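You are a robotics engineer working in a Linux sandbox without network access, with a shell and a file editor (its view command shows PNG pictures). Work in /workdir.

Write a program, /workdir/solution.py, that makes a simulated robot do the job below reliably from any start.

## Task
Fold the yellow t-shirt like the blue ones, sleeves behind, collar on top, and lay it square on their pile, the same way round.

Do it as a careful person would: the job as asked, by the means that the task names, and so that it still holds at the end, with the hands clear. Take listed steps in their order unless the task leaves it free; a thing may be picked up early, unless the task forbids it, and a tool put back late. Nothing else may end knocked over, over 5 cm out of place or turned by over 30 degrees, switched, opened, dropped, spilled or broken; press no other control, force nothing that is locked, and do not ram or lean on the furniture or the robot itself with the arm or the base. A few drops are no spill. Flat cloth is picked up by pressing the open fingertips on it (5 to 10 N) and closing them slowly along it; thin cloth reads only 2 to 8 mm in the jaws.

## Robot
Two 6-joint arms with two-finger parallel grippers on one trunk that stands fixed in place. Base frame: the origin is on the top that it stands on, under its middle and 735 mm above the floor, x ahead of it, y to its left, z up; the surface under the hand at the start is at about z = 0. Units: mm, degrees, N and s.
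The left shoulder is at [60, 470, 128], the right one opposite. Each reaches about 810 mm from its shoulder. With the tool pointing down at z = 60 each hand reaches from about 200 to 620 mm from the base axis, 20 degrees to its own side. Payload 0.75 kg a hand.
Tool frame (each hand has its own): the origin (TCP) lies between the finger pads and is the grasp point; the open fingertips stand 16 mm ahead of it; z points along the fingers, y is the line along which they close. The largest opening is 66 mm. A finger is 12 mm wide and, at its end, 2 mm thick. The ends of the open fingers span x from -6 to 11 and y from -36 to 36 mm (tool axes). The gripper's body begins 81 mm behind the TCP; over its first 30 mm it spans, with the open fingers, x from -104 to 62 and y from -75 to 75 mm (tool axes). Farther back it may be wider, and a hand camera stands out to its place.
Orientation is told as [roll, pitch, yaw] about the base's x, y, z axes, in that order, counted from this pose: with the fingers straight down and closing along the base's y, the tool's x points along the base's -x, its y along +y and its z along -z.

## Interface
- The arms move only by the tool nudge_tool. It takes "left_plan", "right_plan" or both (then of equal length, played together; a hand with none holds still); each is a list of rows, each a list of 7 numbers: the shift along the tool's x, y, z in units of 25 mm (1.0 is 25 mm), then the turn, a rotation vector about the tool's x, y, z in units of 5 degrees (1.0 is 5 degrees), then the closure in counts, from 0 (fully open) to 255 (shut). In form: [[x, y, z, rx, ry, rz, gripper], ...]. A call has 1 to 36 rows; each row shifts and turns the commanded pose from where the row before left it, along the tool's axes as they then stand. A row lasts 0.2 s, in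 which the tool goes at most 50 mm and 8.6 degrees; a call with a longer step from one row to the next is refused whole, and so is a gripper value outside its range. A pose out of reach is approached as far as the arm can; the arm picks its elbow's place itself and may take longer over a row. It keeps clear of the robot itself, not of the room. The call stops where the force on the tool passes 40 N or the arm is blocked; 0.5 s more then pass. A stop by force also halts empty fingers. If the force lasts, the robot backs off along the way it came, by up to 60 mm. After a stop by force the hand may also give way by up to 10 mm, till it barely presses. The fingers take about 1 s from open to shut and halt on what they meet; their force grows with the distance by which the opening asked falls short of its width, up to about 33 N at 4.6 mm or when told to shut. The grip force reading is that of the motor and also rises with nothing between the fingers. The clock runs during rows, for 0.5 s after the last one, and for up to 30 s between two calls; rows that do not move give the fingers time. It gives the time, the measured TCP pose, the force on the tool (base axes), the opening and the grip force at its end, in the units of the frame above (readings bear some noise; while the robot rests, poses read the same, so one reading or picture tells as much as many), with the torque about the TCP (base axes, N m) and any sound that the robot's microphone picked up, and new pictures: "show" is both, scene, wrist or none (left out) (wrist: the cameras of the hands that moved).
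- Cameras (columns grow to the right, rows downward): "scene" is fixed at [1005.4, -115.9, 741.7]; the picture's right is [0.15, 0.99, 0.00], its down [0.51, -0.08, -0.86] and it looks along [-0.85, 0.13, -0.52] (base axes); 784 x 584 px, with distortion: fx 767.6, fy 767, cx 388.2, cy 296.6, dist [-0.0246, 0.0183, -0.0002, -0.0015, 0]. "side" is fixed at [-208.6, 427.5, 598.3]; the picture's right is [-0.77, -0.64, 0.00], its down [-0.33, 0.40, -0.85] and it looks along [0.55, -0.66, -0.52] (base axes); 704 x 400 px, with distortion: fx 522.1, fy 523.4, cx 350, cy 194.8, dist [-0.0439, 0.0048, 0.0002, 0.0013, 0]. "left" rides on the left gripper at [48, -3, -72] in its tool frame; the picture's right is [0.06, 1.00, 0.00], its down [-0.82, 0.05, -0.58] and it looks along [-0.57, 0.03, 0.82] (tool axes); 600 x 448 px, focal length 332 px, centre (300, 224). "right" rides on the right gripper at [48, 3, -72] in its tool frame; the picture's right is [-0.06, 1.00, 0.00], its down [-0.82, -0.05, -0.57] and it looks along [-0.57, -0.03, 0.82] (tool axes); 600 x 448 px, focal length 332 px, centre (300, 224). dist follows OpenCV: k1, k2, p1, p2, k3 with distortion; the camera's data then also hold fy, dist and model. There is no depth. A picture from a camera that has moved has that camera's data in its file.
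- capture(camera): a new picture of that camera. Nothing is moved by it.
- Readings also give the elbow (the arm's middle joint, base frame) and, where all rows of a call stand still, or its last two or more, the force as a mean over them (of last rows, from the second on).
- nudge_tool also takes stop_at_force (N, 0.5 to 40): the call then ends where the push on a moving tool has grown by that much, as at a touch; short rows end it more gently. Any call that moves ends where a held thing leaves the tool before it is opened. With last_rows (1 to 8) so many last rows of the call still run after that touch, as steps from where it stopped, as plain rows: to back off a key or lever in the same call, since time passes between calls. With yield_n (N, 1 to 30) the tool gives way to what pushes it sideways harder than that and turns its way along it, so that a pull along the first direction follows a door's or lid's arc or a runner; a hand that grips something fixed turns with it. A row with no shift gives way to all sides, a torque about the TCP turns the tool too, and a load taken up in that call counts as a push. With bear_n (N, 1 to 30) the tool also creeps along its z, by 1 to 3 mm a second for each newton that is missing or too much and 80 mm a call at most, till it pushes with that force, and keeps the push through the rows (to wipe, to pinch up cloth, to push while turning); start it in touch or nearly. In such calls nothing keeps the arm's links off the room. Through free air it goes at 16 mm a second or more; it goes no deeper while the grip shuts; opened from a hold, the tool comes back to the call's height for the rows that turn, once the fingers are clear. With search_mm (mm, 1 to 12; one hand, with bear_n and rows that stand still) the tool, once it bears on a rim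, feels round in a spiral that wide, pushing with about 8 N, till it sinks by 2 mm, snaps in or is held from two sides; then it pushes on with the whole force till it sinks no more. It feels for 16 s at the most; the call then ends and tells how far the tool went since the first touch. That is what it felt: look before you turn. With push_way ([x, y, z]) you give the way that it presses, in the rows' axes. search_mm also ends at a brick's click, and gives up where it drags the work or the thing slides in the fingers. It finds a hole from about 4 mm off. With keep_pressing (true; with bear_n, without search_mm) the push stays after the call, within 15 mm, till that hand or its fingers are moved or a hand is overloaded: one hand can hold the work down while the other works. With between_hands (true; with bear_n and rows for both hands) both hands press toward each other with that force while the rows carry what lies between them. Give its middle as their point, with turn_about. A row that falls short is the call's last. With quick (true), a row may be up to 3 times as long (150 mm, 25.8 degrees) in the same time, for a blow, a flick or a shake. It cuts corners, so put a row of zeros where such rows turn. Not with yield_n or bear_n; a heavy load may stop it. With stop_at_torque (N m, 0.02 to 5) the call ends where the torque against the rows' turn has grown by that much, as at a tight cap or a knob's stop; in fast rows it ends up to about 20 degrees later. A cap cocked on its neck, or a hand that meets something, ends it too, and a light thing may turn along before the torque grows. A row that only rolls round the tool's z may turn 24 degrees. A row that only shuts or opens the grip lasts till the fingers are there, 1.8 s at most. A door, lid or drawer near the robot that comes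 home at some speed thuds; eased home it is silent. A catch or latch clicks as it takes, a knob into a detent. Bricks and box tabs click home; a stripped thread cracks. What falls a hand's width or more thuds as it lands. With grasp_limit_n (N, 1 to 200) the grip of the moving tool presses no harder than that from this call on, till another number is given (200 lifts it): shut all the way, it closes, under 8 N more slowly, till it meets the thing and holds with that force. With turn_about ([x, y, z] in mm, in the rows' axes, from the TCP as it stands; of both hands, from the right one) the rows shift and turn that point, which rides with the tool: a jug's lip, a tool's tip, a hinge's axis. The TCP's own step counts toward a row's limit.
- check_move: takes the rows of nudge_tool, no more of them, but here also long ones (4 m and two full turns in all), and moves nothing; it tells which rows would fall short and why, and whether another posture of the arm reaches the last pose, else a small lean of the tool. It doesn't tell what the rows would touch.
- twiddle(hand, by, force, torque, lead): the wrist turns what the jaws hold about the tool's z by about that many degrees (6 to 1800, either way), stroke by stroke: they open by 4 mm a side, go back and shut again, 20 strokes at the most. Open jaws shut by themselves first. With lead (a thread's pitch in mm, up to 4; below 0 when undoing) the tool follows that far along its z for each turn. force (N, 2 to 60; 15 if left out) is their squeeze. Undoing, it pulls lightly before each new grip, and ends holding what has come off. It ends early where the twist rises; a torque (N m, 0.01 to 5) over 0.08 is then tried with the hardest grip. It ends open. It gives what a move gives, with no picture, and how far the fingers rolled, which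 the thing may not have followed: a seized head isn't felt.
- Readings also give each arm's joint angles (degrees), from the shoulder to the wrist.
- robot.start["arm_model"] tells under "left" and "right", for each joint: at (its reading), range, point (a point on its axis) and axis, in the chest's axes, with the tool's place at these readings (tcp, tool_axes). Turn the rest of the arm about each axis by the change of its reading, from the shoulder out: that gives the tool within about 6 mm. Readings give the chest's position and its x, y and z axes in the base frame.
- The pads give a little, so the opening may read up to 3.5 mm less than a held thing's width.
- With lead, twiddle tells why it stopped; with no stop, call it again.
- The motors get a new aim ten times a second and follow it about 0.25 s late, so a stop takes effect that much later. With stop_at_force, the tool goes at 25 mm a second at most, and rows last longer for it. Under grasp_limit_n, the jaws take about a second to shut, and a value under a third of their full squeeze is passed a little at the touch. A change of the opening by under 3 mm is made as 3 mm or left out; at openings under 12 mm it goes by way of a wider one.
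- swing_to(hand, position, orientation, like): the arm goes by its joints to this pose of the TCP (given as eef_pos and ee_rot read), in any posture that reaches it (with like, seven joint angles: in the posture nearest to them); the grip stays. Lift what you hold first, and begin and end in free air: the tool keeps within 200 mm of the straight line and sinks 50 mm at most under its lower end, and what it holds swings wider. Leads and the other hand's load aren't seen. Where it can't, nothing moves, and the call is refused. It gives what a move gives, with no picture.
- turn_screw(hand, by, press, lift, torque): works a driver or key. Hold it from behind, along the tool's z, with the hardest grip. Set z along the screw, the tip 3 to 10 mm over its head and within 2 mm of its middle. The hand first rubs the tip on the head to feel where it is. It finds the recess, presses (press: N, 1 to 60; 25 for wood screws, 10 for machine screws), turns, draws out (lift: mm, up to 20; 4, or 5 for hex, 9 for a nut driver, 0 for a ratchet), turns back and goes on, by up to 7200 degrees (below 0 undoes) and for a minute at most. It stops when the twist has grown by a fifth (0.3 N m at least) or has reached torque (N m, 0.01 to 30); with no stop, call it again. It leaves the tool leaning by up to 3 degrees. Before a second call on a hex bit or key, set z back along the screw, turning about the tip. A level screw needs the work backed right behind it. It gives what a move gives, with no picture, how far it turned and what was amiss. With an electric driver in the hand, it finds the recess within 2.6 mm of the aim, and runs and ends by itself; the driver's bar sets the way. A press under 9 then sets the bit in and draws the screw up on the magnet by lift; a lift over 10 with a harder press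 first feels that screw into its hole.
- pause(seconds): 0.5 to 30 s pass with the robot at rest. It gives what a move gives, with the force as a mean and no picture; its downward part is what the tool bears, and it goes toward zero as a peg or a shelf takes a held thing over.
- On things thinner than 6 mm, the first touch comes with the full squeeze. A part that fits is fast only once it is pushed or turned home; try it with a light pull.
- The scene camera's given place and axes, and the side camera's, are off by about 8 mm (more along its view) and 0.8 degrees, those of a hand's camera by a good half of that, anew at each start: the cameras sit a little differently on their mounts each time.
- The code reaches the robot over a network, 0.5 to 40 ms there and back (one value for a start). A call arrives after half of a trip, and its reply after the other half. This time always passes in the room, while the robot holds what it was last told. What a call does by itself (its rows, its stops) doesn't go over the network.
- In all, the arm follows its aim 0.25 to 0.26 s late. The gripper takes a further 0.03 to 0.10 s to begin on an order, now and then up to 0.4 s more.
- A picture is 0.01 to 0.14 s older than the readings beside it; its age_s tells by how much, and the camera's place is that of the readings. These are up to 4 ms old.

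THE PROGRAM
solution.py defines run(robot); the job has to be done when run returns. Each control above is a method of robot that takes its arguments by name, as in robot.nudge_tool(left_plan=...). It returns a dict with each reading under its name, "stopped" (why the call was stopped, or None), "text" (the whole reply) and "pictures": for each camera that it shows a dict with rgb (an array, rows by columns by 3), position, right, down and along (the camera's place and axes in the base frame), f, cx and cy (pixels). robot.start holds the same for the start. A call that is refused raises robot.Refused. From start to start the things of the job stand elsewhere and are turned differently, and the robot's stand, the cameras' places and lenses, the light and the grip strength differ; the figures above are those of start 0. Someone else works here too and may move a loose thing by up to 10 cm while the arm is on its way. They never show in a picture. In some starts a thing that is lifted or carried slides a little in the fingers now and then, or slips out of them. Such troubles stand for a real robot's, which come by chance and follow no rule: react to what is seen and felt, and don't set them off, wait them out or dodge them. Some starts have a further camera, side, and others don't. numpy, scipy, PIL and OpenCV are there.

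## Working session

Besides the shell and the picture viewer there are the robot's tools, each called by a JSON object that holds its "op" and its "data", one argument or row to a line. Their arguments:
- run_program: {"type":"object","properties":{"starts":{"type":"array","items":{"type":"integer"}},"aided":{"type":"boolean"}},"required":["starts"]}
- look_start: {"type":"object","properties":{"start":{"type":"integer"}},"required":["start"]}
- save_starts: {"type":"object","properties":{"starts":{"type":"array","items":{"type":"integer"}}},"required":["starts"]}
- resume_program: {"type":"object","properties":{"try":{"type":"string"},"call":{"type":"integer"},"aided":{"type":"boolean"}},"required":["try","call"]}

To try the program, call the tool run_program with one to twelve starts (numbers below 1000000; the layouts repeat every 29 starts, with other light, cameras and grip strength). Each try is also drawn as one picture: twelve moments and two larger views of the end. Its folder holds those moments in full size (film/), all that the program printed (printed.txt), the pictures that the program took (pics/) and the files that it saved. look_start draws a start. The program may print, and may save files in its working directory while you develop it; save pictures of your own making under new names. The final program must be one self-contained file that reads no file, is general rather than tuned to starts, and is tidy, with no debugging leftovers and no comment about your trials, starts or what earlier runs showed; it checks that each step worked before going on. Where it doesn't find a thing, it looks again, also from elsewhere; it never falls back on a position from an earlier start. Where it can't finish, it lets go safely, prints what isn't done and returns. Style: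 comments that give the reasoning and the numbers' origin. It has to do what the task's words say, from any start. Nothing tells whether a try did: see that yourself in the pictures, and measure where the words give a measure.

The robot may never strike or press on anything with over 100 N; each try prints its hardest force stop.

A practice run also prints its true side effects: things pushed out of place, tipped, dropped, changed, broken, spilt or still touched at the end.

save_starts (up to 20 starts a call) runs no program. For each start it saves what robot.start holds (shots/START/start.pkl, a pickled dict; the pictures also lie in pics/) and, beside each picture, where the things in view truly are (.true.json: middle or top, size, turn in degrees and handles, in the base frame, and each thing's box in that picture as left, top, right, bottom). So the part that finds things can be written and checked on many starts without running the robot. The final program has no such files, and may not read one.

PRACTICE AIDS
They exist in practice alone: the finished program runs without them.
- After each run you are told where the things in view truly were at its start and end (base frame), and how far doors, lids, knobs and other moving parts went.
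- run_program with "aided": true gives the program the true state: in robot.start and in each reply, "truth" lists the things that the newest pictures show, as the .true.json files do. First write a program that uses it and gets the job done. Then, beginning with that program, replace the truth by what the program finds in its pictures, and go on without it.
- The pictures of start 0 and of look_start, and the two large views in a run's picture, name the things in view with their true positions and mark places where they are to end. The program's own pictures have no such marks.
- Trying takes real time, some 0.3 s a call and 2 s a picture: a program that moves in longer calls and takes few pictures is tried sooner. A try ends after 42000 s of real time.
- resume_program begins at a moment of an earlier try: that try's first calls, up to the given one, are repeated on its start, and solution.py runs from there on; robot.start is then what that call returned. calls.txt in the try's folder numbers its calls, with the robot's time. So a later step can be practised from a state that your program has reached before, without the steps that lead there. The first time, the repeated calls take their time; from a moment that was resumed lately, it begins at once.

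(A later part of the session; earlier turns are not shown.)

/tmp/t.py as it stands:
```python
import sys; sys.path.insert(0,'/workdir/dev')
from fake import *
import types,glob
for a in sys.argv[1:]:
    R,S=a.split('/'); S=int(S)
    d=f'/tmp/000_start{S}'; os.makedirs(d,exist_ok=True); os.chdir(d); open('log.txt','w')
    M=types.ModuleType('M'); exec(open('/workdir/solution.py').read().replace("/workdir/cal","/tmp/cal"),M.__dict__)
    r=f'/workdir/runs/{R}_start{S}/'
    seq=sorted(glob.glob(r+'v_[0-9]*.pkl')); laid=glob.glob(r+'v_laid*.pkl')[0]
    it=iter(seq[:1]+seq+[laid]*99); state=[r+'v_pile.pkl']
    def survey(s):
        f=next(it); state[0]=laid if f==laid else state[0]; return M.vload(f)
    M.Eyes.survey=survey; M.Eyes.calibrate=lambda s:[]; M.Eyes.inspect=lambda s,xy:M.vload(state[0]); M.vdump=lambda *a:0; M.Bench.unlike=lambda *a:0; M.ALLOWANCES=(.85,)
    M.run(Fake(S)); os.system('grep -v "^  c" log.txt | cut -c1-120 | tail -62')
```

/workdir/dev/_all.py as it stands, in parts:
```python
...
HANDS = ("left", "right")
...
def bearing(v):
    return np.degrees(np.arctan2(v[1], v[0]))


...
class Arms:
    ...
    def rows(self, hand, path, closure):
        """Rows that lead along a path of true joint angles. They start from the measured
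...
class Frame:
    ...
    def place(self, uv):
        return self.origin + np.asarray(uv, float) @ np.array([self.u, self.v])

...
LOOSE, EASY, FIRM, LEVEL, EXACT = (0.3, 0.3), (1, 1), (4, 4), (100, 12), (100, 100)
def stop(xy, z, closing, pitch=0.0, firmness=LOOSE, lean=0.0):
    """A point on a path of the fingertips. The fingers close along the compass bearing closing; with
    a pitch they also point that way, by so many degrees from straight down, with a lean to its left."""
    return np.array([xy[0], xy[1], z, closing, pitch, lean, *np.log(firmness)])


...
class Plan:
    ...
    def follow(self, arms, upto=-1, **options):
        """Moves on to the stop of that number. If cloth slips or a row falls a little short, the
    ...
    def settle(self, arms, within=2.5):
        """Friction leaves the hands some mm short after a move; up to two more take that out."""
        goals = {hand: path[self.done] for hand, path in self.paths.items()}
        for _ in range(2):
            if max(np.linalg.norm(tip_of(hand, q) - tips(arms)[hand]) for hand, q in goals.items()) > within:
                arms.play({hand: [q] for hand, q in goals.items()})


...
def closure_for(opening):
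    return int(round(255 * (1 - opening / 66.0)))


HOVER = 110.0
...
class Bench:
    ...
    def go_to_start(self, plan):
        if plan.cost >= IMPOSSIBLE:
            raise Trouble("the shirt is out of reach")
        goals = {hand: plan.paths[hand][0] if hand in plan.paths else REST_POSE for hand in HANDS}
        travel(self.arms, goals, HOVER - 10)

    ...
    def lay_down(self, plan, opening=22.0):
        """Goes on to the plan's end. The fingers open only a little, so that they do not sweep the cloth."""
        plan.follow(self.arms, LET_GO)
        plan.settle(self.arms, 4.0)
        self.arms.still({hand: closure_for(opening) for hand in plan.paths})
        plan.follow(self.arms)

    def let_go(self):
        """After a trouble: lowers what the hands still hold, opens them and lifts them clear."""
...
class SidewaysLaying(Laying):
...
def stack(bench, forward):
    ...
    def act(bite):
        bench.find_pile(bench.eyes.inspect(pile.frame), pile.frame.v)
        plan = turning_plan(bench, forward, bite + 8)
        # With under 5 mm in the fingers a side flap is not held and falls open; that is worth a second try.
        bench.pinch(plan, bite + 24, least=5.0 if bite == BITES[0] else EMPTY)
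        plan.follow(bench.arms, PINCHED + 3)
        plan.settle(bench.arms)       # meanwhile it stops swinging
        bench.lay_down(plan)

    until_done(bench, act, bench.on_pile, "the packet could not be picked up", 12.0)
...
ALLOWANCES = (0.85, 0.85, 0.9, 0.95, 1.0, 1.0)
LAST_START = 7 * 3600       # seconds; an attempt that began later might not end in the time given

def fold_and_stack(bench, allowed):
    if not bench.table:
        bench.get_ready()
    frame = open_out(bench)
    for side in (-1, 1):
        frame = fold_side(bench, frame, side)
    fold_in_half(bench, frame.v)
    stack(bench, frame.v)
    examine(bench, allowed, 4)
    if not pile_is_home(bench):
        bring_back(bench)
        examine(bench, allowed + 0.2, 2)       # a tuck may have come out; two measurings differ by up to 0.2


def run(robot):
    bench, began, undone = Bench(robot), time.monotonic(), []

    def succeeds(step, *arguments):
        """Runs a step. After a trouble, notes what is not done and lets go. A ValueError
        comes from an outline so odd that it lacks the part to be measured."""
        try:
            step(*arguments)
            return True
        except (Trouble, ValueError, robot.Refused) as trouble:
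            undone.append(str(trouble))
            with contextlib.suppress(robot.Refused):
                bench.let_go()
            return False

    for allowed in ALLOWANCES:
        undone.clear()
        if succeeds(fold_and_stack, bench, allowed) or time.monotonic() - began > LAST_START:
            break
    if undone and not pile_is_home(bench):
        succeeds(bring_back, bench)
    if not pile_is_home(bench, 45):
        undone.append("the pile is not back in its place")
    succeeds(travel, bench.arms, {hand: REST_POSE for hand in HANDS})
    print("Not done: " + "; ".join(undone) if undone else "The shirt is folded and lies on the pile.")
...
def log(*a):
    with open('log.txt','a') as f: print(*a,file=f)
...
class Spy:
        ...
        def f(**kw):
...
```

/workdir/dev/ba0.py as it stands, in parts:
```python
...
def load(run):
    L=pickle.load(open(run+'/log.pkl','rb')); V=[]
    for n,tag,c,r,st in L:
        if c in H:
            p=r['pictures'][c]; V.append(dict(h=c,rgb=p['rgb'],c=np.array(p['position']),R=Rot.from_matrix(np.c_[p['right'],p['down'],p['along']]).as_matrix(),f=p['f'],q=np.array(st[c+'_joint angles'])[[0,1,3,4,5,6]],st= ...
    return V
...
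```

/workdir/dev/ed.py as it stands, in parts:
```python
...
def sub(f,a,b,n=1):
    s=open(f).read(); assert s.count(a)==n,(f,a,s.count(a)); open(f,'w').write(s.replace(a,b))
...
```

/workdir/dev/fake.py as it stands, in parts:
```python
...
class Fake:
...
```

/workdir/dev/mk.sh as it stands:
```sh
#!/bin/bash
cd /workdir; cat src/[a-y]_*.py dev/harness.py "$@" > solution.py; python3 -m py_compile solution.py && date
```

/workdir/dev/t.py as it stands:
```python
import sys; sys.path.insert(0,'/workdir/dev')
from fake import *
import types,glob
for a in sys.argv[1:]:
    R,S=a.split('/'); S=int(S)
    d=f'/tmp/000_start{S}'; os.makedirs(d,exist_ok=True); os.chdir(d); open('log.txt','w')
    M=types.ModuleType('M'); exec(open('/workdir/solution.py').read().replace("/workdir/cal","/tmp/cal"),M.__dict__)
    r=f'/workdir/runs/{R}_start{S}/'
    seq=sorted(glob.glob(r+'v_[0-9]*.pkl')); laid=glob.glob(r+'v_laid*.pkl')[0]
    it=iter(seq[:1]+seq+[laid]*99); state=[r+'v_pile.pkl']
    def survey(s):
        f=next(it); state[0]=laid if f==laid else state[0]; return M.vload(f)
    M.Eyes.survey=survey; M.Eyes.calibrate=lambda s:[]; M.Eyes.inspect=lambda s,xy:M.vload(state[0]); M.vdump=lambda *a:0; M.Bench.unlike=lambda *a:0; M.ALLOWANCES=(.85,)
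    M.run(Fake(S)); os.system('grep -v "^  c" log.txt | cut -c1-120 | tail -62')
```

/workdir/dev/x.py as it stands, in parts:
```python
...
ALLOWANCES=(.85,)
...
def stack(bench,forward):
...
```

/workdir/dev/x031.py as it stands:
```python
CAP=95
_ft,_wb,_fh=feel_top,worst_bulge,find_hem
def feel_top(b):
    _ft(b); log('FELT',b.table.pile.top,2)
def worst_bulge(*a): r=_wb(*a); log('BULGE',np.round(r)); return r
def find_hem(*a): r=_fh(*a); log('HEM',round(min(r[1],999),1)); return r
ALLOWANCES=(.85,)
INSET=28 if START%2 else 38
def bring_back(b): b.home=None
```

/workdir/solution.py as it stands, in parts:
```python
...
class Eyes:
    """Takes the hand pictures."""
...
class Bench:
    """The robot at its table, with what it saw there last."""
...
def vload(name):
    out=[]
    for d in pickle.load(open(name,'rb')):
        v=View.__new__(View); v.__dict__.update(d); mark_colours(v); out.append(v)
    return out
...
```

```bash
cd /workdir && cat > dev/drag.py <<'EOF'
import glob,re,sys,numpy as np,pickle
A={x['name']:x for x in pickle.load(open('/workdir/dev/asym.pkl','rb'))}; rows=[]
for run in sys.argv[1:]:
  for d in sorted(glob.glob(f'runs/{run}_*')):
    parts=open(d+'/log.txt').read().split('\nFELT')
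    for n in range(1,len(parts)):
        name=f"{run[1:]}/{d.split('start')[1]}.{n}"
        if name not in A: continue
        looks=re.split(r'\n(?=LOOK)',parts[n-1]); k=max(i for i,l in enumerate(looks) if 'open_out' in l[:20])
        S=[l for l in looks[k:] if 'open_out' in l[:20] or 'fold_side' in l[:20]]
        a=np.radians(float(re.search(r'FIT_FLAT \[.*?\] (-?\d+)',S[0])[1])); u=np.array([np.sin(a),-np.cos(a)])
        neck=[np.ravel(eval(l.split('\n')[0][l.index('[[['):])[1])[:2]@u for l in S]
        ends=[eval(re.findall(r'LOOSE_ENDS (\[.*\]) \(',l)[-1]) for l in S]
        dr={}
        for i,e in enumerate(ends[:-1]):
            if e and np.ndim(e)==3 and e[0][0][1]>200 and 'TROUBLE' not in S[i]: dr.setdefault(np.sign(e[0][0][0]),(e[0][0][0],e[0][1][0],e[0][0][1],neck[i+1]-neck[i]))
        fl=re.findall(r'FAULTS \d+ \d+ (.*)',parts[n].split('\nPUSHING_PLAN')[0]); w=[max(float(re.sub('[a-z]','',x)) for x in f.split()) for f in fl]
        if len(dr)==2 and w: rows.append((name,A[name]['B'],*dr[-1],*dr[1],A[name]['neck'],np.abs(A[name]['hem'][:,0]).max(),w[0],w[-1]))
rows.sort(key=lambda r:r[5])
for r in rows: print(r[0].ljust(10),r[1],'|',*[f'{x:5.0f}' for x in r[2:6]],'|',*[f'{x:5.0f}' for x in r[6:10]],'| neck %4.0f hem %4.0f  %.2f %.2f'%r[10:])
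M=np.array([r[1:] for r in rows],float); print(np.round(np.corrcoef(np.c_[M,np.abs(M[:,9])].T)[[4,8,-3,-2]],2))
EOF
python3 dev/drag.py 027 028 031 032
```

```text
31/171.1   1 |  -182  -182   319   -15 |   186   186   325   -15 | neck  -26 hem  124  1.66 1.74
31/173.1   1 |  -193  -200   317   -12 |   192   206   323   -21 | neck    0 hem   50  0.62 0.59
27/144.1   1 |  -210  -210   327   -11 |   176   191   311   -18 | neck    5 hem   83  1.80 1.89
27/132.1   1 |  -167  -186   317   -11 |   176   195   310   -24 | neck  -12 hem   70  0.93 1.11
28/152.1   1 |  -184  -184   314    -9 |   192   192   313    -4 | neck   -0 hem   68  0.85 0.81
27/130.1   1 |  -223  -225   310    -9 |   187   197   321   -10 | neck  -44 hem   86  3.47 4.11
27/142.1   1 |  -190  -190   324    -6 |   188   188   311   -14 | neck   -6 hem   71  1.62 1.66
27/130.2   1 |  -197  -204   319    -5 |   164   174   303    -1 | neck   -2 hem   50  0.79 0.82
28/155.3   1 |  -183  -183   328    -5 |   180   201   303    -1 | neck  -18 hem   88  1.20 0.68
28/151.2   0 |  -175  -175   301    -4 |   180   194   292     4 | neck   -8 hem  100  1.89 1.35
32/200.1   1 |  -206  -206   313    -4 |   189   189   320   -18 | neck  -12 hem   80  1.55 1.11
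32/202.1   1 |  -188  -200   314    -4 |   171   187   310   -19 | neck    4 hem  112  1.59 0.66
32/198.1   1 |  -203  -209   296    -4 |   191   201   320   -19 | neck   -6 hem   68  1.01 0.75
31/164.1   0 |  -214  -214   331    -3 |   185   191   320   -11 | neck   24 hem   66  0.84 0.67
27/125.1   1 |  -191  -197   309    -3 |   184   190   336   -10 | neck   19 hem   67  1.44 1.40
28/155.1   1 |  -183  -201   301    -3 |   195   209   325    -4 | neck   -3 hem   74  1.22 1.12
28/158.1   1 |  -203  -208   299    -2 |   192   205   322   -19 | neck  -14 hem   60  0.53 0.53
27/133.1   1 |  -203  -204   314    -2 |   175   188   314   -10 | neck    0 hem   52  1.17 4.59
28/148.1   1 |  -188  -188   309    -2 |   179   179   318   -19 | neck  -31 hem  111  2.43 2.43
27/118.1   0 |  -193  -196   274    -2 |   168   182   317   -25 | neck   -4 hem   62  1.05 0.98
31/169.1   1 |  -205  -212   321    -1 |   226   229   310   -21 | neck    7 hem   86  1.22 1.13
31/166.1   1 |  -196  -202   320    -1 |   209   221   306   -31 | neck   10 hem   65  1.19 1.13
28/148.2   1 |  -176  -176   317     0 |   188   188   335   -21 | neck   -4 hem  118  1.73 1.61
32/195.1   1 |  -203  -209   322     1 |   191   199   322   -23 | neck    0 hem  109  1.73 1.89
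27/120.1   0 |  -226  -226   320     1 |   182   182   313     4 | neck   -4 hem   54  0.78 0.82
32/194.1   0 |  -225  -231   317     1 |   184   184   340     8 | neck  -17 hem   87  1.50 1.83
28/147.1   0 |  -173  -186   305     2 |   177   194   323    -3 | neck   -2 hem   80  1.32 0.68
28/148.3   1 |  -171  -178   304     2 |   202   219   324   -14 | neck  -16 hem   78  1.62 1.41
31/165.1   0 |  -224  -231   303     3 |   211   221   326    -3 | neck  -12 hem   95  1.21 0.61
28/151.1   0 |  -204  -208   316     3 |   193   207   303    -3 | neck   18 hem   73  0.93 1.05
27/131.1   0 |  -214  -214   329     3 |   172   188   308   -22 | neck   26 hem   92  1.90 2.02
31/177.1   1 |  -180  -180   281     4 |   198   198   318   -24 | neck    4 hem   88  1.47 0.79
27/116.1   1 |  -191  -191   312     4 |   173   173   327   -25 | neck  -20 hem   55  0.83 1.01
28/155.2   1 |  -187  -187   335     6 |   169   169   322   -16 | neck    4 hem  124  1.65 1.65
28/145.1   1 |  -177  -178   308     6 |   186   186   336   -22 | neck   -6 hem   66  0.66 0.54
31/1026.1  0 |  -182  -187   327     7 |   201   214   317    -5 | neck   21 hem   83  1.00 1.03
28/151.3   0 |  -180  -184   336     7 |   220   226   325   -11 | neck   -4 hem  104  0.82 0.84
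32/203.1   1 |  -180  -194   310     8 |   163   181   315   -14 | neck    0 hem  112  2.21 2.32
27/127.1   0 |  -192  -209   307     8 |   159   177   309   -10 | neck  -10 hem   76  0.81 0.48
28/163.2   0 |  -176  -176   318     8 |   163   171   301    -0 | neck   -0 hem  100  1.24 1.24
32/201.1   0 |  -202  -207   328     9 |   188   207   312    -7 | neck   -0 hem   46  0.87 0.67
28/163.3   0 |  -206  -207   301    10 |   165   173   306   -10 | neck  -10 hem  108  1.48 0.83
32/204.1   0 |  -201  -216   316    12 |   219   228   315    -6 | neck   18 hem   72  0.92 0.72
31/186.1   0 |  -197  -211   316    13 |   186   202   316   -14 | neck    2 hem   60  0.95 1.10
27/138.2   0 |  -232  -232   323    14 |   203   215   318   -10 | neck    4 hem   70  0.68 0.82
28/163.1   0 |  -198  -198   290    16 |   207   208   327   -19 | neck   -7 hem   83  1.13 1.20
32/197.1   0 |  -199  -213   310    18 |   180   188   317   -13 | neck   18 hem   70  0.92 0.62
28/153.1   0 |  -213  -214   300    19 |   193   193   304   -10 | neck   -0 hem   70  0.52 0.52
28/157.3   0 |  -169  -181   328    19 |   220   222   329   -21 | neck   37 hem  113  2.05 1.84
28/157.2   0 |  -188  -196   311    21 |   202   202   335   -14 | neck    7 hem   91  2.22 2.22
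31/167.1   0 |  -202  -202   325    22 |   185   185   331   -26 | neck   -8 hem   78  0.97 0.44
31/150.1   0 |  -207  -209   298    25 |   238   238   322   -46 | neck  -28 hem  110  1.59 1.45
28/146.1   0 |  -225  -229   303    28 |   227   232   317   -14 | neck   -8 hem   68  0.82 0.69
32/196.1   0 |  -235  -235   319    28 |   180   181   316   -26 | neck   -2 hem   82  0.65 0.75
28/157.1   0 |  -205  -217   337    28 |   166   188   295     5 | neck   -6 hem   78  1.40 0.94
27/138.1   0 |  -196  -196   297    37 |   211   211   297   -59 | neck   -5 hem   98  1.43 1.00
32/199.1   0 |  -220  -220   305    45 |   228   244   308   -15 | neck    4 hem  126  1.97 1.70
31/192.1   0 |  -207  -207   298    46 |   205   205   289    -5 | neck  -16 hem   52  0.72 0.71
32/208.1   0 |  -232  -235   308    53 |   228   236   325   -27 | neck   -4 hem   88  1.05 1.34
[[-0.63 -0.37 -0.36 -0.15  1.    0.46  0.41 -0.16 -0.24  0.08  0.12 -0.12
  -0.15 -0.09]
 [-0.14 -0.02 -0.07  0.24 -0.24 -0.33 -0.23 -0.15  1.    0.05 -0.19 -0.07
  -0.02 -0.05]
 [ 0.22  0.13  0.16  0.02 -0.12 -0.04 -0.05  0.1  -0.07 -0.2   0.63  1.
   0.72  0.43]
 [ 0.28 -0.02  0.02  0.09 -0.15 -0.08 -0.08  0.13 -0.02 -0.17  0.27  0.72
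   1.    0.3 ]]
```

```bash
cd /workdir && sed -n '/fold_in_half/,$p' runs/032_start203/log.txt | cut -c1-210 | sed -n '1,60p'
```

```text
LOOK 6 fold_in_half call 165 area 366 print 0 block 176 208 [ 90. 114.  92. 106.] 0.91 [[[330, 137, 15], [140, 143, 14], [135, -23, 13], [326, -25, 12]], [119, 52, 2], 45.0]
PUSHING_PLAN ['right'] cost 1 to [ 297. -367.] 25 (2.1s)
  c166 t=292.5 (+7.6 sim, 6 real) 20  l:[342, 392, 336] F[7, -3, 7] w66.0 r:[249, -180, 148] F[1, 1, 4] w66.0 
  c167 t=294.2 (+1.7 sim, 2 real) 6  r:[249, -177, 34] F[0, 1, 5] w66.0 
  c168 t=294.9 (+0.7 sim, 1 real) 1  r:[249, -178, 30] F[-1, 0, 3] w66.0 
  c169 t=297.0 (+2.1 sim, 3 real) 8  r:[308, -241, 23] F[2, 6, -2] w66.0 
  c170 t=298.9 (+1.9 sim, 2 real) 7  r:[296, -213, 143] F[2, 1, -6] w66.0 
  c171 t=301.6 (+2.7 sim, 2 real) 10  l:[341, 392, 337] F[8, -2, 6] w66.0 r:[232, -518, 364] F[1, 0, -3] w66.0 
  c173 t=306.8 (+5.2 sim, 4 real) 23  r:[293, -358, 362] F[-5, 0, -4] w66.0 
  c175 t=308.1 (+1.3 sim, 1 real) 4  r:[354, -221, 369] F[-8, -4, -9] w66.0 
FOUND [ 292. -361.] 25 TRUE [([295, -360, 31], 24), ([299, -363, 10], 24)]
PUSHING_PLAN ['right'] cost 1 to [ 298. -375.] 22 (2.1s)
  c177 t=316.9 (+8.8 sim, 7 real) 29  r:[295, -211, 142] F[4, 9, 0] w66.0 
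  c178 t=318.6 (+1.7 sim, 1 real) 6  r:[298, -210, 39] F[0, 2, 3] w66.0 
  c179 t=319.3 (+0.7 sim, 1 real) 1  r:[297, -215, 30] F[0, 2, 4] w66.0 
  c180 t=321.4 (+2.1 sim, 3 real) 8  r:[317, -252, 24] F[3, 4, -3] w66.0 
  c181 t=323.3 (+1.9 sim, 2 real) 7  r:[308, -221, 142] F[1, 2, -5] w66.0 
  c182 t=325.9 (+2.6 sim, 2 real) 10  r:[224, -527, 368] F[1, 0, -5] w66.0 
  c184 t=331.1 (+5.2 sim, 4 real) 23  r:[291, -364, 361] F[-6, 1, -5] w66.0 
  c186 t=332.4 (+1.3 sim, 1 real) 4  r:[362, -230, 364] F[-10, -3, -9] w66.0 
FOUND [ 296. -371.] 21 TRUE [([299, -370, 31], 21), ([303, -373, 10], 20)]
PUSHING_PLAN ['right'] cost 3 to [ 240. -148.] 7 (2.1s)
  c188 t=337.1 (+4.7 sim, 4 real) 9  r:[326, -506, 139] F[7, -3, 1] w66.0 
  c189 t=338.8 (+1.7 sim, 2 real) 6  r:[321, -502, 35] F[1, -1, 4] w66.0 
  c190 t=339.5 (+0.7 sim, 1 real) 1  r:[319, -500, 27] F[-3, 1, 2] w66.0 
  c191 t=345.3 (+5.8 sim, 8 real) 26  r:[228, -262, 26] F[-4, -4, 4] w66.0 
  c192 t=347.2 (+1.9 sim, 2 real) 7  r:[234, -295, 135] F[2, 2, -4] w66.0 
  c193 t=349.6 (+2.4 sim, 2 real) 9  r:[108, -57, 364] F[-3, -8, -8] w66.0 
  c195 t=350.9 (+1.3 sim, 1 real) 4  r:[233, -140, 356] F[8, 8, 5] w66.0 
  c197 t=356.7 (+5.8 sim, 5 real) 26  r:[367, -237, 372] F[-7, -8, -10] w66.0 
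FOUND [ 246. -154.] 9 TRUE [([248, -155, 31], 8), ([253, -153, 10], 7)]
TURNING_PLAN 98 (1.4s)
  c199 t=360.5 (+3.8 sim, 3 real) 8  r:[250, -156, 173] F[6, 9, 2] w66.0 
  c200 t=361.8 (+1.3 sim, 1 real) 4  r:[243, -155, 91] F[1, 0, 4] w66.0 
  c201 t=362.5 (+0.7 sim, 1 real) 1  r:[243, -154, 71] F[0, 1, 4] w66.0 
  c202 t=365.4 (+2.9 sim, 3 real) 12 {'bear_n': 4.0} r:[244, -154, 56] F[1, 0, 5] w66.0 
  c203 t=367.2 (+1.8 sim, 2 real) 6  r:[244, -158, 164] F[2, 1, -5] w66.0 
FELT 39.59608491200272 2
  c204 t=371.6 (+4.4 sim, 4 real) 19  r:[114, -73, 371] F[-2, -8, -8] w66.0 
  c206 t=373.0 (+1.4 sim, 1 real) 4  r:[237, -141, 354] F[8, 7, 5] w66.0 
  c208 t=378.7 (+5.7 sim, 5 real) 26  r:[371, -245, 373] F[-6, -7, -10] w66.0 
FOUND [ 245. -155.] 9 TRUE [([248, -155, 31], 8), ([253, -154, 10], 7)]
TURNING_PLAN 98 (1.4s)
PLAN 98 {'right': array([319.,  10.]), 'left': array([319., 105.])}
  c210 t=388.1 (+9.4 sim, 7 real) 35  l:[319, 111, 128] F[2, 0, 5] w66.0 r:[317, 4, 126] F[1, 1, 4] w66.0 
UNLIKE 0.0
UNLIKE 0.0
  c213 t=389.4 (+1.3 sim, 10 real) 3  l:[315, 113, 46] F[2, 0, 5] w48.1 r:[316, 5, 50] F[1, 0, 3] w48.1 
  c214 t=390.2 (+0.8 sim, 25 real) 1  l:[316, 113, 25] F[1, -2, 5] w48.1 r:[313, 5, 27] F[1, -1, 5] w48.1 
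  c215 t=391.1 (+0.9 sim, 31 real) 2  l:[318, 111, 20] F[-1, 3, 13] w48.3 r:[314, 6, 21] F[-5, -8, 6] w48.1 
  c216 t=392.1 (+1.0 sim, 41 real) 2 {'bear_n': 7.0} l:[318, 110, 20] F[-1, 0, 12] w48.3 r:[315, 7, 21] F[-5, -10, 9] w48.1 
  c217 t=397.7 (+5.6 sim, 258 real) 1 {'bear_n': 7.0} l:[317, 109, 20] F[-1, -1, 12] w7.6 r:[314, 10, 20] F[-3, -6, 10] w8.5 
PINCH l w7.6 tip[318. 100.  12.] tilt[35. -0.] el118 r w8.5 tip[319.  14.   7.] tilt[16.  0.] el78
  c218 t=404.0 (+6.3 sim, 233 real) 29  l:[377, -76, 272] F[-7, 13, -7] w7.1 r:[402, -181, 287] F[-9, -3, -7] w7.8 
  c219 t=404.7 (+0.7 sim, 22 real) 1  l:[382, -77, 291] F[-9, 13, -8] w6.9 r:[406, -185, 297] F[-6, 0, -6] w7.8 
  c220 t=405.5 (+0.8 sim, 24 real) 1  l:[382, -78, 291] F[3, -6, 3] w6.9 r:[406, -186, 298] F[-6, 1, -7] w7.8 
  c221 t=409.5 (+4.0 sim, 136 real) 16  l:[157, -116, 77] F[2, -7, 5] w7.1 r:[171, -226, 78] F[2, 9, 2] w7.8 
  c222 t=410.2 (+0.7 sim, 34 real) 1  l:[150, -113, 72] F[4, -10, 4] w7.4 r:[162, -225, 76] F[3, 12, -4] w7.8 
  c223 t=410.9 (+0.7 sim, 32 real) 1  l:[147, -112, 69] F[6, -17, 4] w7.6 r:[160, -225, 77] F[2, 14, -4] w7.8 
  c224 t=412.8 (+1.9 sim, 73 real) 1  l:[150, -114, 71] F[0, 3, 0] w22.3 r:[161, -229, 75] F[2, 3, 0] w21.9 ["left hand out of reach, approached as far as the arm can: row 1 (row 1: the arm can't take that pose
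```

```bash
cd /workdir && grep -A6 "c224 " runs/032_start203/log.txt | cut -c1-420; grep "TRUTH in" runs/032_start203/log.txt | head -2; echo; grep -c "out of reach" runs/03[12]_*/log.txt | tr '\n' ' '; for d in runs/03[12]_*; do echo -n "${d#*start} "; grep -B14 "^LOOK.* stack" $d/log.txt | grep PINCH | cut -c1-110 | tr '\n' ' '; grep "TRUTH in" $d/log.txt | head -1 | python3 -c "
import sys,re,numpy as np
t=eval(re.search(r'(\{.*?\})',sys.stdin.read())[1]); print(np.sort(np.array(t['corners'])[:,1])[:2],t['neck'][0][1])"; done
```

```text
  c224 t=412.8 (+1.9 sim, 73 real) 1  l:[150, -114, 71] F[0, 3, 0] w22.3 r:[161, -229, 75] F[2, 3, 0] w21.9 ["left hand out of reach, approached as far as the arm can: row 1 (row 1: the arm can't take that pose from this posture; short by 0.0 mm and 4.0 degree"]
  c225 t=415.1 (+2.3 sim, 67 real) 9  l:[113, -101, 145] F[0, -1, -6] w22.1 r:[150, -233, 176] F[0, 5, 3] w21.9 
  c226 t=423.0 (+7.9 sim, 15 real) 36  l:[234, 123, 400] F[3, -6, 3] w66.0 r:[237, -163, 398] F[-2, -5, -6] w66.0 
  c227 t=424.3 (+1.3 sim, 1 real) 4  l:[242, 157, 423] F[3, -7, 9] w66.0 r:[245, -162, 419] F[-2, -5, -8] w66.0 
  c230 t=426.1 (+1.8 sim, 2 real) 6  l:[341, 277, 382] F[0, 1, 2] w66.0 r:[344, -280, 387] F[0, 0, 1] w66.0 
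LOOK 7 stack call 232 area 447 print 98 block 181 245 [121. 125. 101. 131.] 0.79 [[[304, -58, 52], [89, -81, 42], [116, -245, 50], [331, -208, 43]], [330, -130, 43], 81.0]
  c233 t=432.9 (+6.8 sim, 5 real) 28  l:[346, 394, 334] F[7, -2, 9] w66.0 r:[116, -69, 360] F[-2, -8, -7] w66.0 
TRUTH in pile frame {'corners': [[-88, 68, 52], [-95, -147, 42], [70, -143, 50], [64, 74, 43]], 'own_corners': [[-125, 8, 17], [24, 4, 47], [-40, 15, 61], [-3, 7, 46]], 'neck': [[-13, 84, 43]], 'centre': [[-15, -47, 53]]} {'top_z': 81.0, 'lies_open': 0.3}
TRUTH in pile frame {'corners': [[-90, 67, 51], [-97, -144, 26], [66, -145, 54], [62, 69, 47]], 'own_corners': [[-125, 7, 12], [25, 0, 47], [-38, 15, 61], [-2, 7, 46]], 'neck': [[-15, 78, 43]], 'centre': [[-17, -48, 51]]} {'top_z': 76.0, 'lies_open': 0.29}

runs/031_start1026/log.txt:0 runs/031_start150/log.txt:0 runs/031_start164/log.txt:0 runs/031_start165/log.txt:0 runs/031_start166/log.txt:0 runs/031_start167/log.txt:0 runs/031_start169/log.txt:0 runs/031_start171/log.txt:0 runs/031_start173/log.txt:0 runs/031_start177/log.txt:0 runs/031_start186/log.txt:0 runs/031_start192/log.txt:0 runs/032_start194/log.txt:0 runs/032_start195/log.txt:1 runs/032_start196/log.txt:1 runs/032_start197/log.txt:1 runs/032_start198/log.txt:0 runs/032_start199/log.txt:1 runs/032_start200/log.txt:0 runs/032_start201/log.txt:0 runs/032_start202/log.txt:0 runs/032_start203/log.txt:1 runs/032_start204/log.txt:0 runs/032_start208/log.txt:1 1026 PINCH r w8.4 tip[325. -22.   7.] tilt[35.  0.] el103 l w7.6 tip[321.  59.   8.] tilt[25. -0.] el104 [-128 -121] 106
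150 PINCH r w7.8 tip[341. -39.   8.] tilt[35.  0.] el107 l w7.0 tip[352.  42.  13.] tilt[25. -1.] el92 [-121 -109] 89
164 PINCH r w8.8 tip[323. -47.   9.] tilt[35.  1.] el107 l w7.8 tip[315.  40.   5.] tilt[16. -1.] el95 [-128 -117] 96
165 PINCH r w7.4 tip[318. -34.  12.] tilt[-35.  -1.] el109 l w6.7 tip[329.  63.   6.] tilt[16. -1.] el95 [-118 -110] 106
166 PINCH l w7.0 tip[321.  76.  10.] tilt[35. -0.] el114 r w7.0 tip[326.   5.   5.] tilt[25.  1.] el89 [-121 -104] 100
167 PINCH r w7.6 tip[ 354. -170.   11.] tilt[25.  1.] el115 l w6.7 tip[341. -61.  10.] tilt[25. -0.] el72 [-117 -108] 98
169 PINCH l w8.0 tip[345. 132.  12.] tilt[-35.   0.] el118 r w7.4 tip[346.  35.   9.] tilt[25.  0.] el77 [-115 -111] 106
171 PINCH r w7.3 tip[325. 105.  13.] tilt[-35.   0.] el76 l w7.1 tip[371. 188.   9.] tilt[25. -0.] el106 [-126 -119] 91
173 PINCH l w6.7 tip[339. 144.  14.] tilt[-35.   0.] el121 r w7.7 tip[340.  46.  13.] tilt[25. -0.] el75 [-114 -103] 108
177 PINCH l w8.1 tip[314.  83.  11.] tilt[35. -0.] el117 r w8.1 tip[316.   3.  10.] tilt[25. -0.] el90 [-109 -103] 109
186 PINCH r w7.8 tip[338. -43.  11.] tilt[35.  0.] el103 l w8.2 tip[334.  39.  14.] tilt[25. -1.] el98 [-122 -120] 109
192 PINCH r w7.3 tip[346. -79.  13.] tilt[-35.  -0.] el114 l w7.6 tip[364. -11.  14.] tilt[25. -1.] el76 [-116  -98] 104
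194 PINCH r w7.4 tip[317. -43.   8.] tilt[35.  0.] el111 l w7.8 tip[327.  41.   6.] tilt[15. -1.] el90 [-116 -114] 95
195 PINCH l w7.0 tip[324.  74.  12.] tilt[35. -0.] el111 r w6.8 tip[319.  -1.   7.] tilt[25.  0.] el92 [-114 -104] 112
196 PINCH r w6.9 tip[ 343. -152.   16.] tilt[-35.  -1.] el119 l w7.2 tip[326. -54.   7.] tilt[16. -1.] el66 [-117 -106] 94
197 PINCH r w7.6 tip[321. -38.  15.] tilt[-35.  -1.] el109 l w8.7 tip[322.  57.   9.] tilt[25. -0.] el101 [-118 -110] 106
198 PINCH l w6.0 tip[339. 100.   9.] tilt[35.  0.] el108 r w6.9 tip[318.  27.  10.] tilt[24.  0.] el87 [-113 -101] 103
199 PINCH r w6.6 tip[338. -50.  10.] tilt[35.  0.] el109 l w8.2 tip[345.  16.  13.] tilt[24.  0.] el87 [-116 -109] 104
200 PINCH r w7.2 tip[312. 100.  11.] tilt[-35.   0.] el79 l w6.4 tip[365. 170.   9.] tilt[25. -1.] el103 [-107 -104] 104
201 PINCH r w8.4 tip[346. -96.  13.] tilt[-35.  -0.] el112 l w8.0 tip[341.  -5.  11.] tilt[16. -1.] el78 [-112 -108] 108
202 PINCH l w8.6 tip[345. 129.  12.] tilt[34. -1.] el115 r w8.0 tip[327.  54.  13.] tilt[25.  0.] el77 [-114 -111] 114
203 PINCH l w7.6 tip[318. 100.  12.] tilt[35. -0.] el118 r w8.5 tip[319.  14.   7.] tilt[16.  0.] el78 [-147 -143] 84
204 PINCH r w6.9 tip[332. -38.   9.] tilt[35.  1.] el103 l w6.7 tip[320.  49.  10.] tilt[16. -1.] el95 [-121 -114] 105
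208 PINCH r w6.4 tip[320. -64.   8.] tilt[34.  0.] el116 l w8.0 tip[346.  18.  15.] tilt[25. -1.] el85 [-112 -109] 112
```

```bash
cd /workdir && for s in 195 196 197 199 208; do echo == $s; grep -B2 -A1 "out of reach" runs/032_start$s/log.txt | cut -c1-270; done; grep -A12 "^PAT 45" runs/032_start204/log.txt | cut -c1-150
```

```text
== 195
UNLIKE 0.04
UNLIKE 0.0
  c54 t=82.3 (+1.2 sim, 4 real) 2  l:[37, 86, 57] F[2, 4, 1] w40.0 r:[218, -42, 56] F[1, 2, 4] w40.0 ["left hand out of reach, approached as far as the arm can: row 2 (row 2: the arm would meet the robot's body; short by 14.0 mm and 3.0 degrees)"]
  c55 t=83.0 (+0.7 sim, 13 real) 1  l:[37, 88, 28] F[0, 2, 3] w40.0 r:[217, -44, 31] F[0, 2, 4] w40.0 
== 196
UNLIKE 0.0
UNLIKE 0.0
  c160 t=278.1 (+1.5 sim, 2 real) 4  l:[85, -40, 52] F[2, -3, 4] w33.7 r:[87, -164, 51] F[-1, -6, -2] w33.5 ["left hand out of reach, approached as far as the arm can: row 4 (row 4: the arm would meet the robot's body; short by 12.0 mm and 3.0 degrees)"]
  c161 t=278.9 (+0.8 sim, 10 real) 1  l:[87, -34, 17] F[-1, 2, 2] w33.7 r:[90, -159, 34] F[1, 2, 5] w33.5 
== 197
UNLIKE 0.0
UNLIKE 0.0
  c144 t=255.0 (+1.7 sim, 2 real) 5  l:[93, 75, 52] F[-1, -2, 5] w33.8 r:[86, -31, 57] F[2, 1, 4] w33.8 ["right hand out of reach, approached as far as the arm can: row 5 (row 5: the arm would meet the robot's body; short by 13.0 mm and 0.0 degrees)"]
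  c145 t=255.8 (+0.8 sim, 10 real) 1  l:[94, 75, 28] F[1, -2, 4] w33.8 r:[89, -32, 18] F[-2, -8, 1] w33.8 
== 199
  c154 t=272.7 (+0.7 sim, 36 real) 1  l:[488, 10, 28] F[-10, 4, 3] w3.2 r:[482, -88, 26] F[-7, 0, -1] w2.4 
  c155 t=273.4 (+0.7 sim, 30 real) 1  l:[491, 12, 30] F[-10, 2, 0] w3.2 r:[483, -88, 27] F[4, 7, -4] w2.4 
  c156 t=275.5 (+2.1 sim, 83 real) 1  l:[515, 37, 30] F[-9, 8, 0] w22.3 r:[477, -82, 27] F[1, 0, 1] w22.3 ["right hand out of reach, approached as far as the arm can: row 1 (row 1: the arm can't take that pose from this posture; short by 0.0 mm and 3.0 degre"]
  c157 t=277.8 (+2.3 sim, 59 real) 9  l:[501, 11, 116] F[14, -15, 1] w22.3 r:[521, -118, 130] F[15, 8, 0] w22.4 
== 208
UNLIKE 0.0
UNLIKE 0.0
  c145 t=263.1 (+2.0 sim, 2 real) 6  l:[112, 93, 50] F[1, 0, 4] w34.0 r:[83, -34, 56] F[-1, -8, -1] w34.0 ["right hand out of reach, approached as far as the arm can: row 6 (row 6: the arm would meet the robot's body; short by 12.0 mm and 5.0 degrees)"]
  c146 t=263.9 (+0.8 sim, 8 real) 1  l:[114, 93, 26] F[1, -1, 4] w34.0 r:[85, -26, 29] F[-1, -7, 1] w34.0 
PAT 45 45 12 20
  c258 t=476.4 (+4.7 sim, 3 real) 15  l:[255, 235, 166] F[4, -5, 1] w65.7 r:[281, 141, 156] F[-9, -16, -3] w65.9 
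  c259 t=477.6 (+1.2 sim, 1 real) 3  l:[255, 239, 112] F[0, -1, 4] w43.7 r:[287, 145, 107] F[2, 2, 4] w44.1 
  c260 t=479.1 (+1.5 sim, 30 real) 5  l:[257, 237, 70] F[0, 0, 5] w43.7 r:[285, 143, 66] F[-3, -5, 7] w44.1 
  c261 t=479.9 (+0.8 sim, 31 real) 1  l:[256, 238, 69] F[3, -2, 6] w43.7 r:[286, 143, 65] F[-7, -12, 9] w44.1 
  c262 t=480.6 (+0.7 sim, 32 real) 1  l:[255, 238, 68] F[5, -5, 2] w43.7 r:[286, 143, 65] F[-6, -13, 11] w44.1 
TIPS {'left': array([255., 235.,  52.]), 'right': array([283., 152.,  57.])}
  c263 t=481.4 (+0.8 sim, 32 real) 1  l:[254, 238, 68] F[5, -6, 0] w43.7 r:[286, 144, 64] F[4, 6, 14] w44.1 
  c264 t=482.9 (+1.5 sim, 48 real) 5  l:[250, 241, 160] F[2, -1, -6] w43.7 r:[285, 137, 116] F[0, 0, -6] w44.1 
PAT 65 65 12 15
  c265 t=484.4 (+1.5 sim, 2 real) 2  l:[248, 255, 173] F[-4, 5, -4] w65.7 r:[289, 126, 163] F[0, 2, -6] w65.9 
  c266 t=485.6 (+1.2 sim, 1 real) 3  l:[250, 253, 111] F[1, -1, 4] w43.7 r:[295, 128, 127] F[1, 2, 4] w44.1 
  c267 t=487.3 (+1.7 sim, 17 real) 6  l:[248, 255, 70] F[0, 0, 6] w43.7 r:[294, 127, 68] F[2, 2, 6] w44.1 
```

```bash
cd /workdir && cat > /tmp/e.py <<'EOF'
import sys; sys.path.insert(0,'/workdir/dev')
from ed import *
sub(G,'''        plan.settle(bench.arms)       # meanwhile it stops swinging
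        bench.lay_down(plan)
''','''        plan.settle(bench.arms)       # meanwhile it stops swinging
        bench.lay_down(plan, 28.0)       # the thick fold swells as it is let go
''')
open(G,'a').write('''

def pat_down(bench):
    """Presses the laid fold flat with both hands, which takes out the dents of the pinches. They go
    straight down, since a stroke would drag the top layer aside. The eight layers take up some 12 mm."""
    pile, arms = bench.table.pile, bench.arms
    presses = [(45, HOVER), (45, 55), (45, 11), (45, 65), (65, 60), (65, 11), (65, 55), (65, HOVER)]
    plan = bench.plan([[stop(pile.frame.place((side * u, 44 - pile.length / 2)), pile.top + z, bearing(pile.frame.v),
                             0, LEVEL if z < HOVER else FIRM) for u, z in presses] for side in (-1, 1)])
    try:
        bench.go_to_start(plan)
        for low in (2, 5):
            plan.follow(arms, low - 1, closure={hand: closure_for(44) for hand in HANDS}, step=25.0)
            plan.follow(arms, low, step=12.0)
        plan.follow(arms)
    except Trouble:
        bench.let_go()
''')
sub(H,'''    stack(bench, frame.v)
''','''    stack(bench, frame.v)
    pat_down(bench)
''')
sub(H,'''LAST_START = 7 * 3600       # seconds; an attempt that began later might not end in the time given''','''TIME_GIVEN = 42000.0       # s of real time''')
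sub(H,'''    for allowed in ALLOWANCES:
        undone.clear()
        if succeeds(fold_and_stack, bench, allowed) or time.monotonic() - began > LAST_START:
            break
''','''    for count, allowed in enumerate(ALLOWANCES, 1):
        undone.clear()
        # A further attempt is begun only if it may take twice as long as the others did on average.
        if succeeds(fold_and_stack, bench, allowed) or (time.monotonic() - began) * (1 + 2 / count) > TIME_GIVEN:
            break
''')
EOF
python3 /tmp/e.py && cp dev/x.py dev/x032.py && head -6 dev/x031.py > dev/x.py && bash dev/mk.sh dev/e15.py dev/x.py && timeout 500 python3 dev/t.py 022/26 2>&1 | tail -12; grep -B12 -m1 "MEASURE" /tmp/000_start26/log.txt | cut -c1-150; cat src/[a-y]_*.py | awk 'length>120'; grep -n -i -E "#.*\b(trial|run|runs|start [0-9]|earlier|tried|tuned|seed|debug)\b" src/*.py
```

```text
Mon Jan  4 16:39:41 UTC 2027
PINCH r w66.0 tip[ 177. -115.  162.] tilt[0. 0.] el95 l w66.0 tip[341. 395. 325.] tilt[-15.   0.] el90
TROUBLE Trouble('the shirt is out of reach') ['until_done', 'act', 'pinch2', 'pinch2', 'pinch', 'go_to_start']
LOOK 8 stack call 89 area 424 print 136 block 188 219 [103. 113.  99. 128.] 0.87 None
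MEASURE laid1 call 95 min 1
FAULTS 189 219 col0.41 pile0.00 size0.57 edge1.30 out1.97 sq0.48 smooth0.30
BULGE [12. -1. 34. 94.]
MEASURE laid2 call 100 min 1
FAULTS 189 219 col0.41 pile0.00 size0.57 edge1.30 out1.97 sq0.48 smooth0.30
BULGE [ 4. -1. 15. 94.]
TROUBLE Trouble('something sticks out') ['succeeds', 'fold_and_stack', 'examine']
END call 101 min 1 []
Not done: something sticks out
FOUND [ 177. -115.] 2 TRUE []
TURNING_PLAN 1169 (3.0s)
PLAN 1169 {'right': array([325., 104.]), 'left': array([368., 183.])}
PINCH r w66.0 tip[ 177. -115.  162.] tilt[0. 0.] el95 l w66.0 tip[341. 395. 325.] tilt[-15.   0.] el90
TROUBLE Trouble('the shirt is out of reach') ['until_done', 'act', 'pinch2', 'pinch2', 'pinch', 'go_to_start']
LOOK 8 stack call 89 area 424 print 136 block 188 219 [103. 113.  99. 128.] 0.87 None
  c90 t=176.8 (+5.1 sim, 0 real) 23  l:[113, -60, 173] F[1, 0, 1] w66.0 r:[112, -166, 179] F[0, 0, 0] w66.0 ['']
  c91 t=177.9 (+1.1 sim, 0 real) 3  l:[113, -60, 118] F[1, 0, 1] w44.0 r:[112, -166, 124] F[0, 0, 0] w44.0 ['']
  c92 t=179.2 (+1.3 sim, 0 real) 4  l:[113, -60, 74] F[1, 0, 1] w44.0 r:[112, -166, 80] F[0, 0, 0] w44.0 ['']
  c93 t=180.7 (+1.5 sim, 0 real) 5  l:[112, -40, 123] F[1, 0, 1] w44.0 r:[113, -184, 130] F[0, 0, 0] w44.0 ['']
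  c94 t=182.4 (+1.7 sim, 0 real) 6  l:[112, -40, 74] F[1, 0, 1] w44.0 r:[113, -182, 81] F[0, 0, 0] w44.0 ['']
  c95 t=184.1 (+1.7 sim, 0 real) 6  l:[111, -39, 172] F[1, 0, 1] w44.0 r:[113, -182, 180] F[0, 0, 0] w44.0 ['']
MEASURE laid1 call 95 min 1
src/a_arm.py:126:# The hand as balls in the tool frame (x, y, z, radius): fingers, the rail that they run
src/g_pile.py:72:        # Of places that lie close together only the best goes on, so that detours are tried too.
```

```bash
cd /workdir && cp -r src src_v9 && cat src/[a-y]_*.py > solution.py && python3 -m py_compile solution.py && wc -l solution.py && grep -c -E "open\(|pickle|truth" solution.py; cat > dev/tclean.py <<'EOF'
import sys; sys.path.insert(0,'/workdir/dev')
from fake import *
import types,glob
R,S=sys.argv[1].split('/'); S=int(S)
M=types.ModuleType('M'); exec(open('/workdir/solution.py').read(),M.__dict__)
r=f'/workdir/runs/{R}_start{S}/'; seq=sorted(glob.glob(r+'v_[0-9]*.pkl')); laid=glob.glob(r+'v_laid*.pkl')[0]
it=iter(seq[:1]+seq+[laid]*999); state=[r+'v_pile.pkl']
def survey(s):
    f=next(it); state[0]=laid if f==laid else state[0]; return vload(f)
M.Eyes.survey=survey; M.Eyes.calibrate=lambda s:[]; M.Eyes.inspect=lambda s,xy:vload(state[0]); M.Bench.unlike=lambda *a:0; M.ALLOWANCES=(float(sys.argv[2]),)
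M.run(Fake(S))
EOF
timeout 280 python3 dev/tclean.py 022/26 .85; timeout 280 python3 dev/tclean.py 022/26 3
```

```text
1882 solution.py
0
Traceback (most recent call last):
  File "/workdir/dev/tclean.py", line 11, in <module>
    M.run(Fake(S))
    ~~~~~^^^^^^^^^
  File "<string>", line 1875, in run
  File "<string>", line 1864, in succeeds
  File "<string>", line 1844, in fold_and_stack
  File "<string>", line 905, in get_ready
  File "/workdir/dev/tclean.py", line 9, in survey
    f=next(it); state[0]=laid if f==laid else state[0]; return vload(f)
                                                               ^^^^^
NameError: name 'vload' is not defined. Did you mean: 'float'?
Traceback (most recent call last):
  File "/workdir/dev/tclean.py", line 11, in <module>
    M.run(Fake(S))
    ~~~~~^^^^^^^^^
  File "<string>", line 1875, in run
  File "<string>", line 1864, in succeeds
  File "<string>", line 1844, in fold_and_stack
  File "<string>", line 905, in get_ready
  File "/workdir/dev/tclean.py", line 9, in survey
    f=next(it); state[0]=laid if f==laid else state[0]; return vload(f)
                                                               ^^^^^
NameError: name 'vload' is not defined. Did you mean: 'float'?
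```

```bash
cd /workdir && sed -i 's/^import types,glob/import types,glob\nfrom load import vload/' dev/tclean.py && (timeout 280 python3 dev/tclean.py 022/26 .85; timeout 280 python3 dev/tclean.py 022/26 3)
```

```text
Not done: something sticks out
The shirt is folded and lies on the pile.
```

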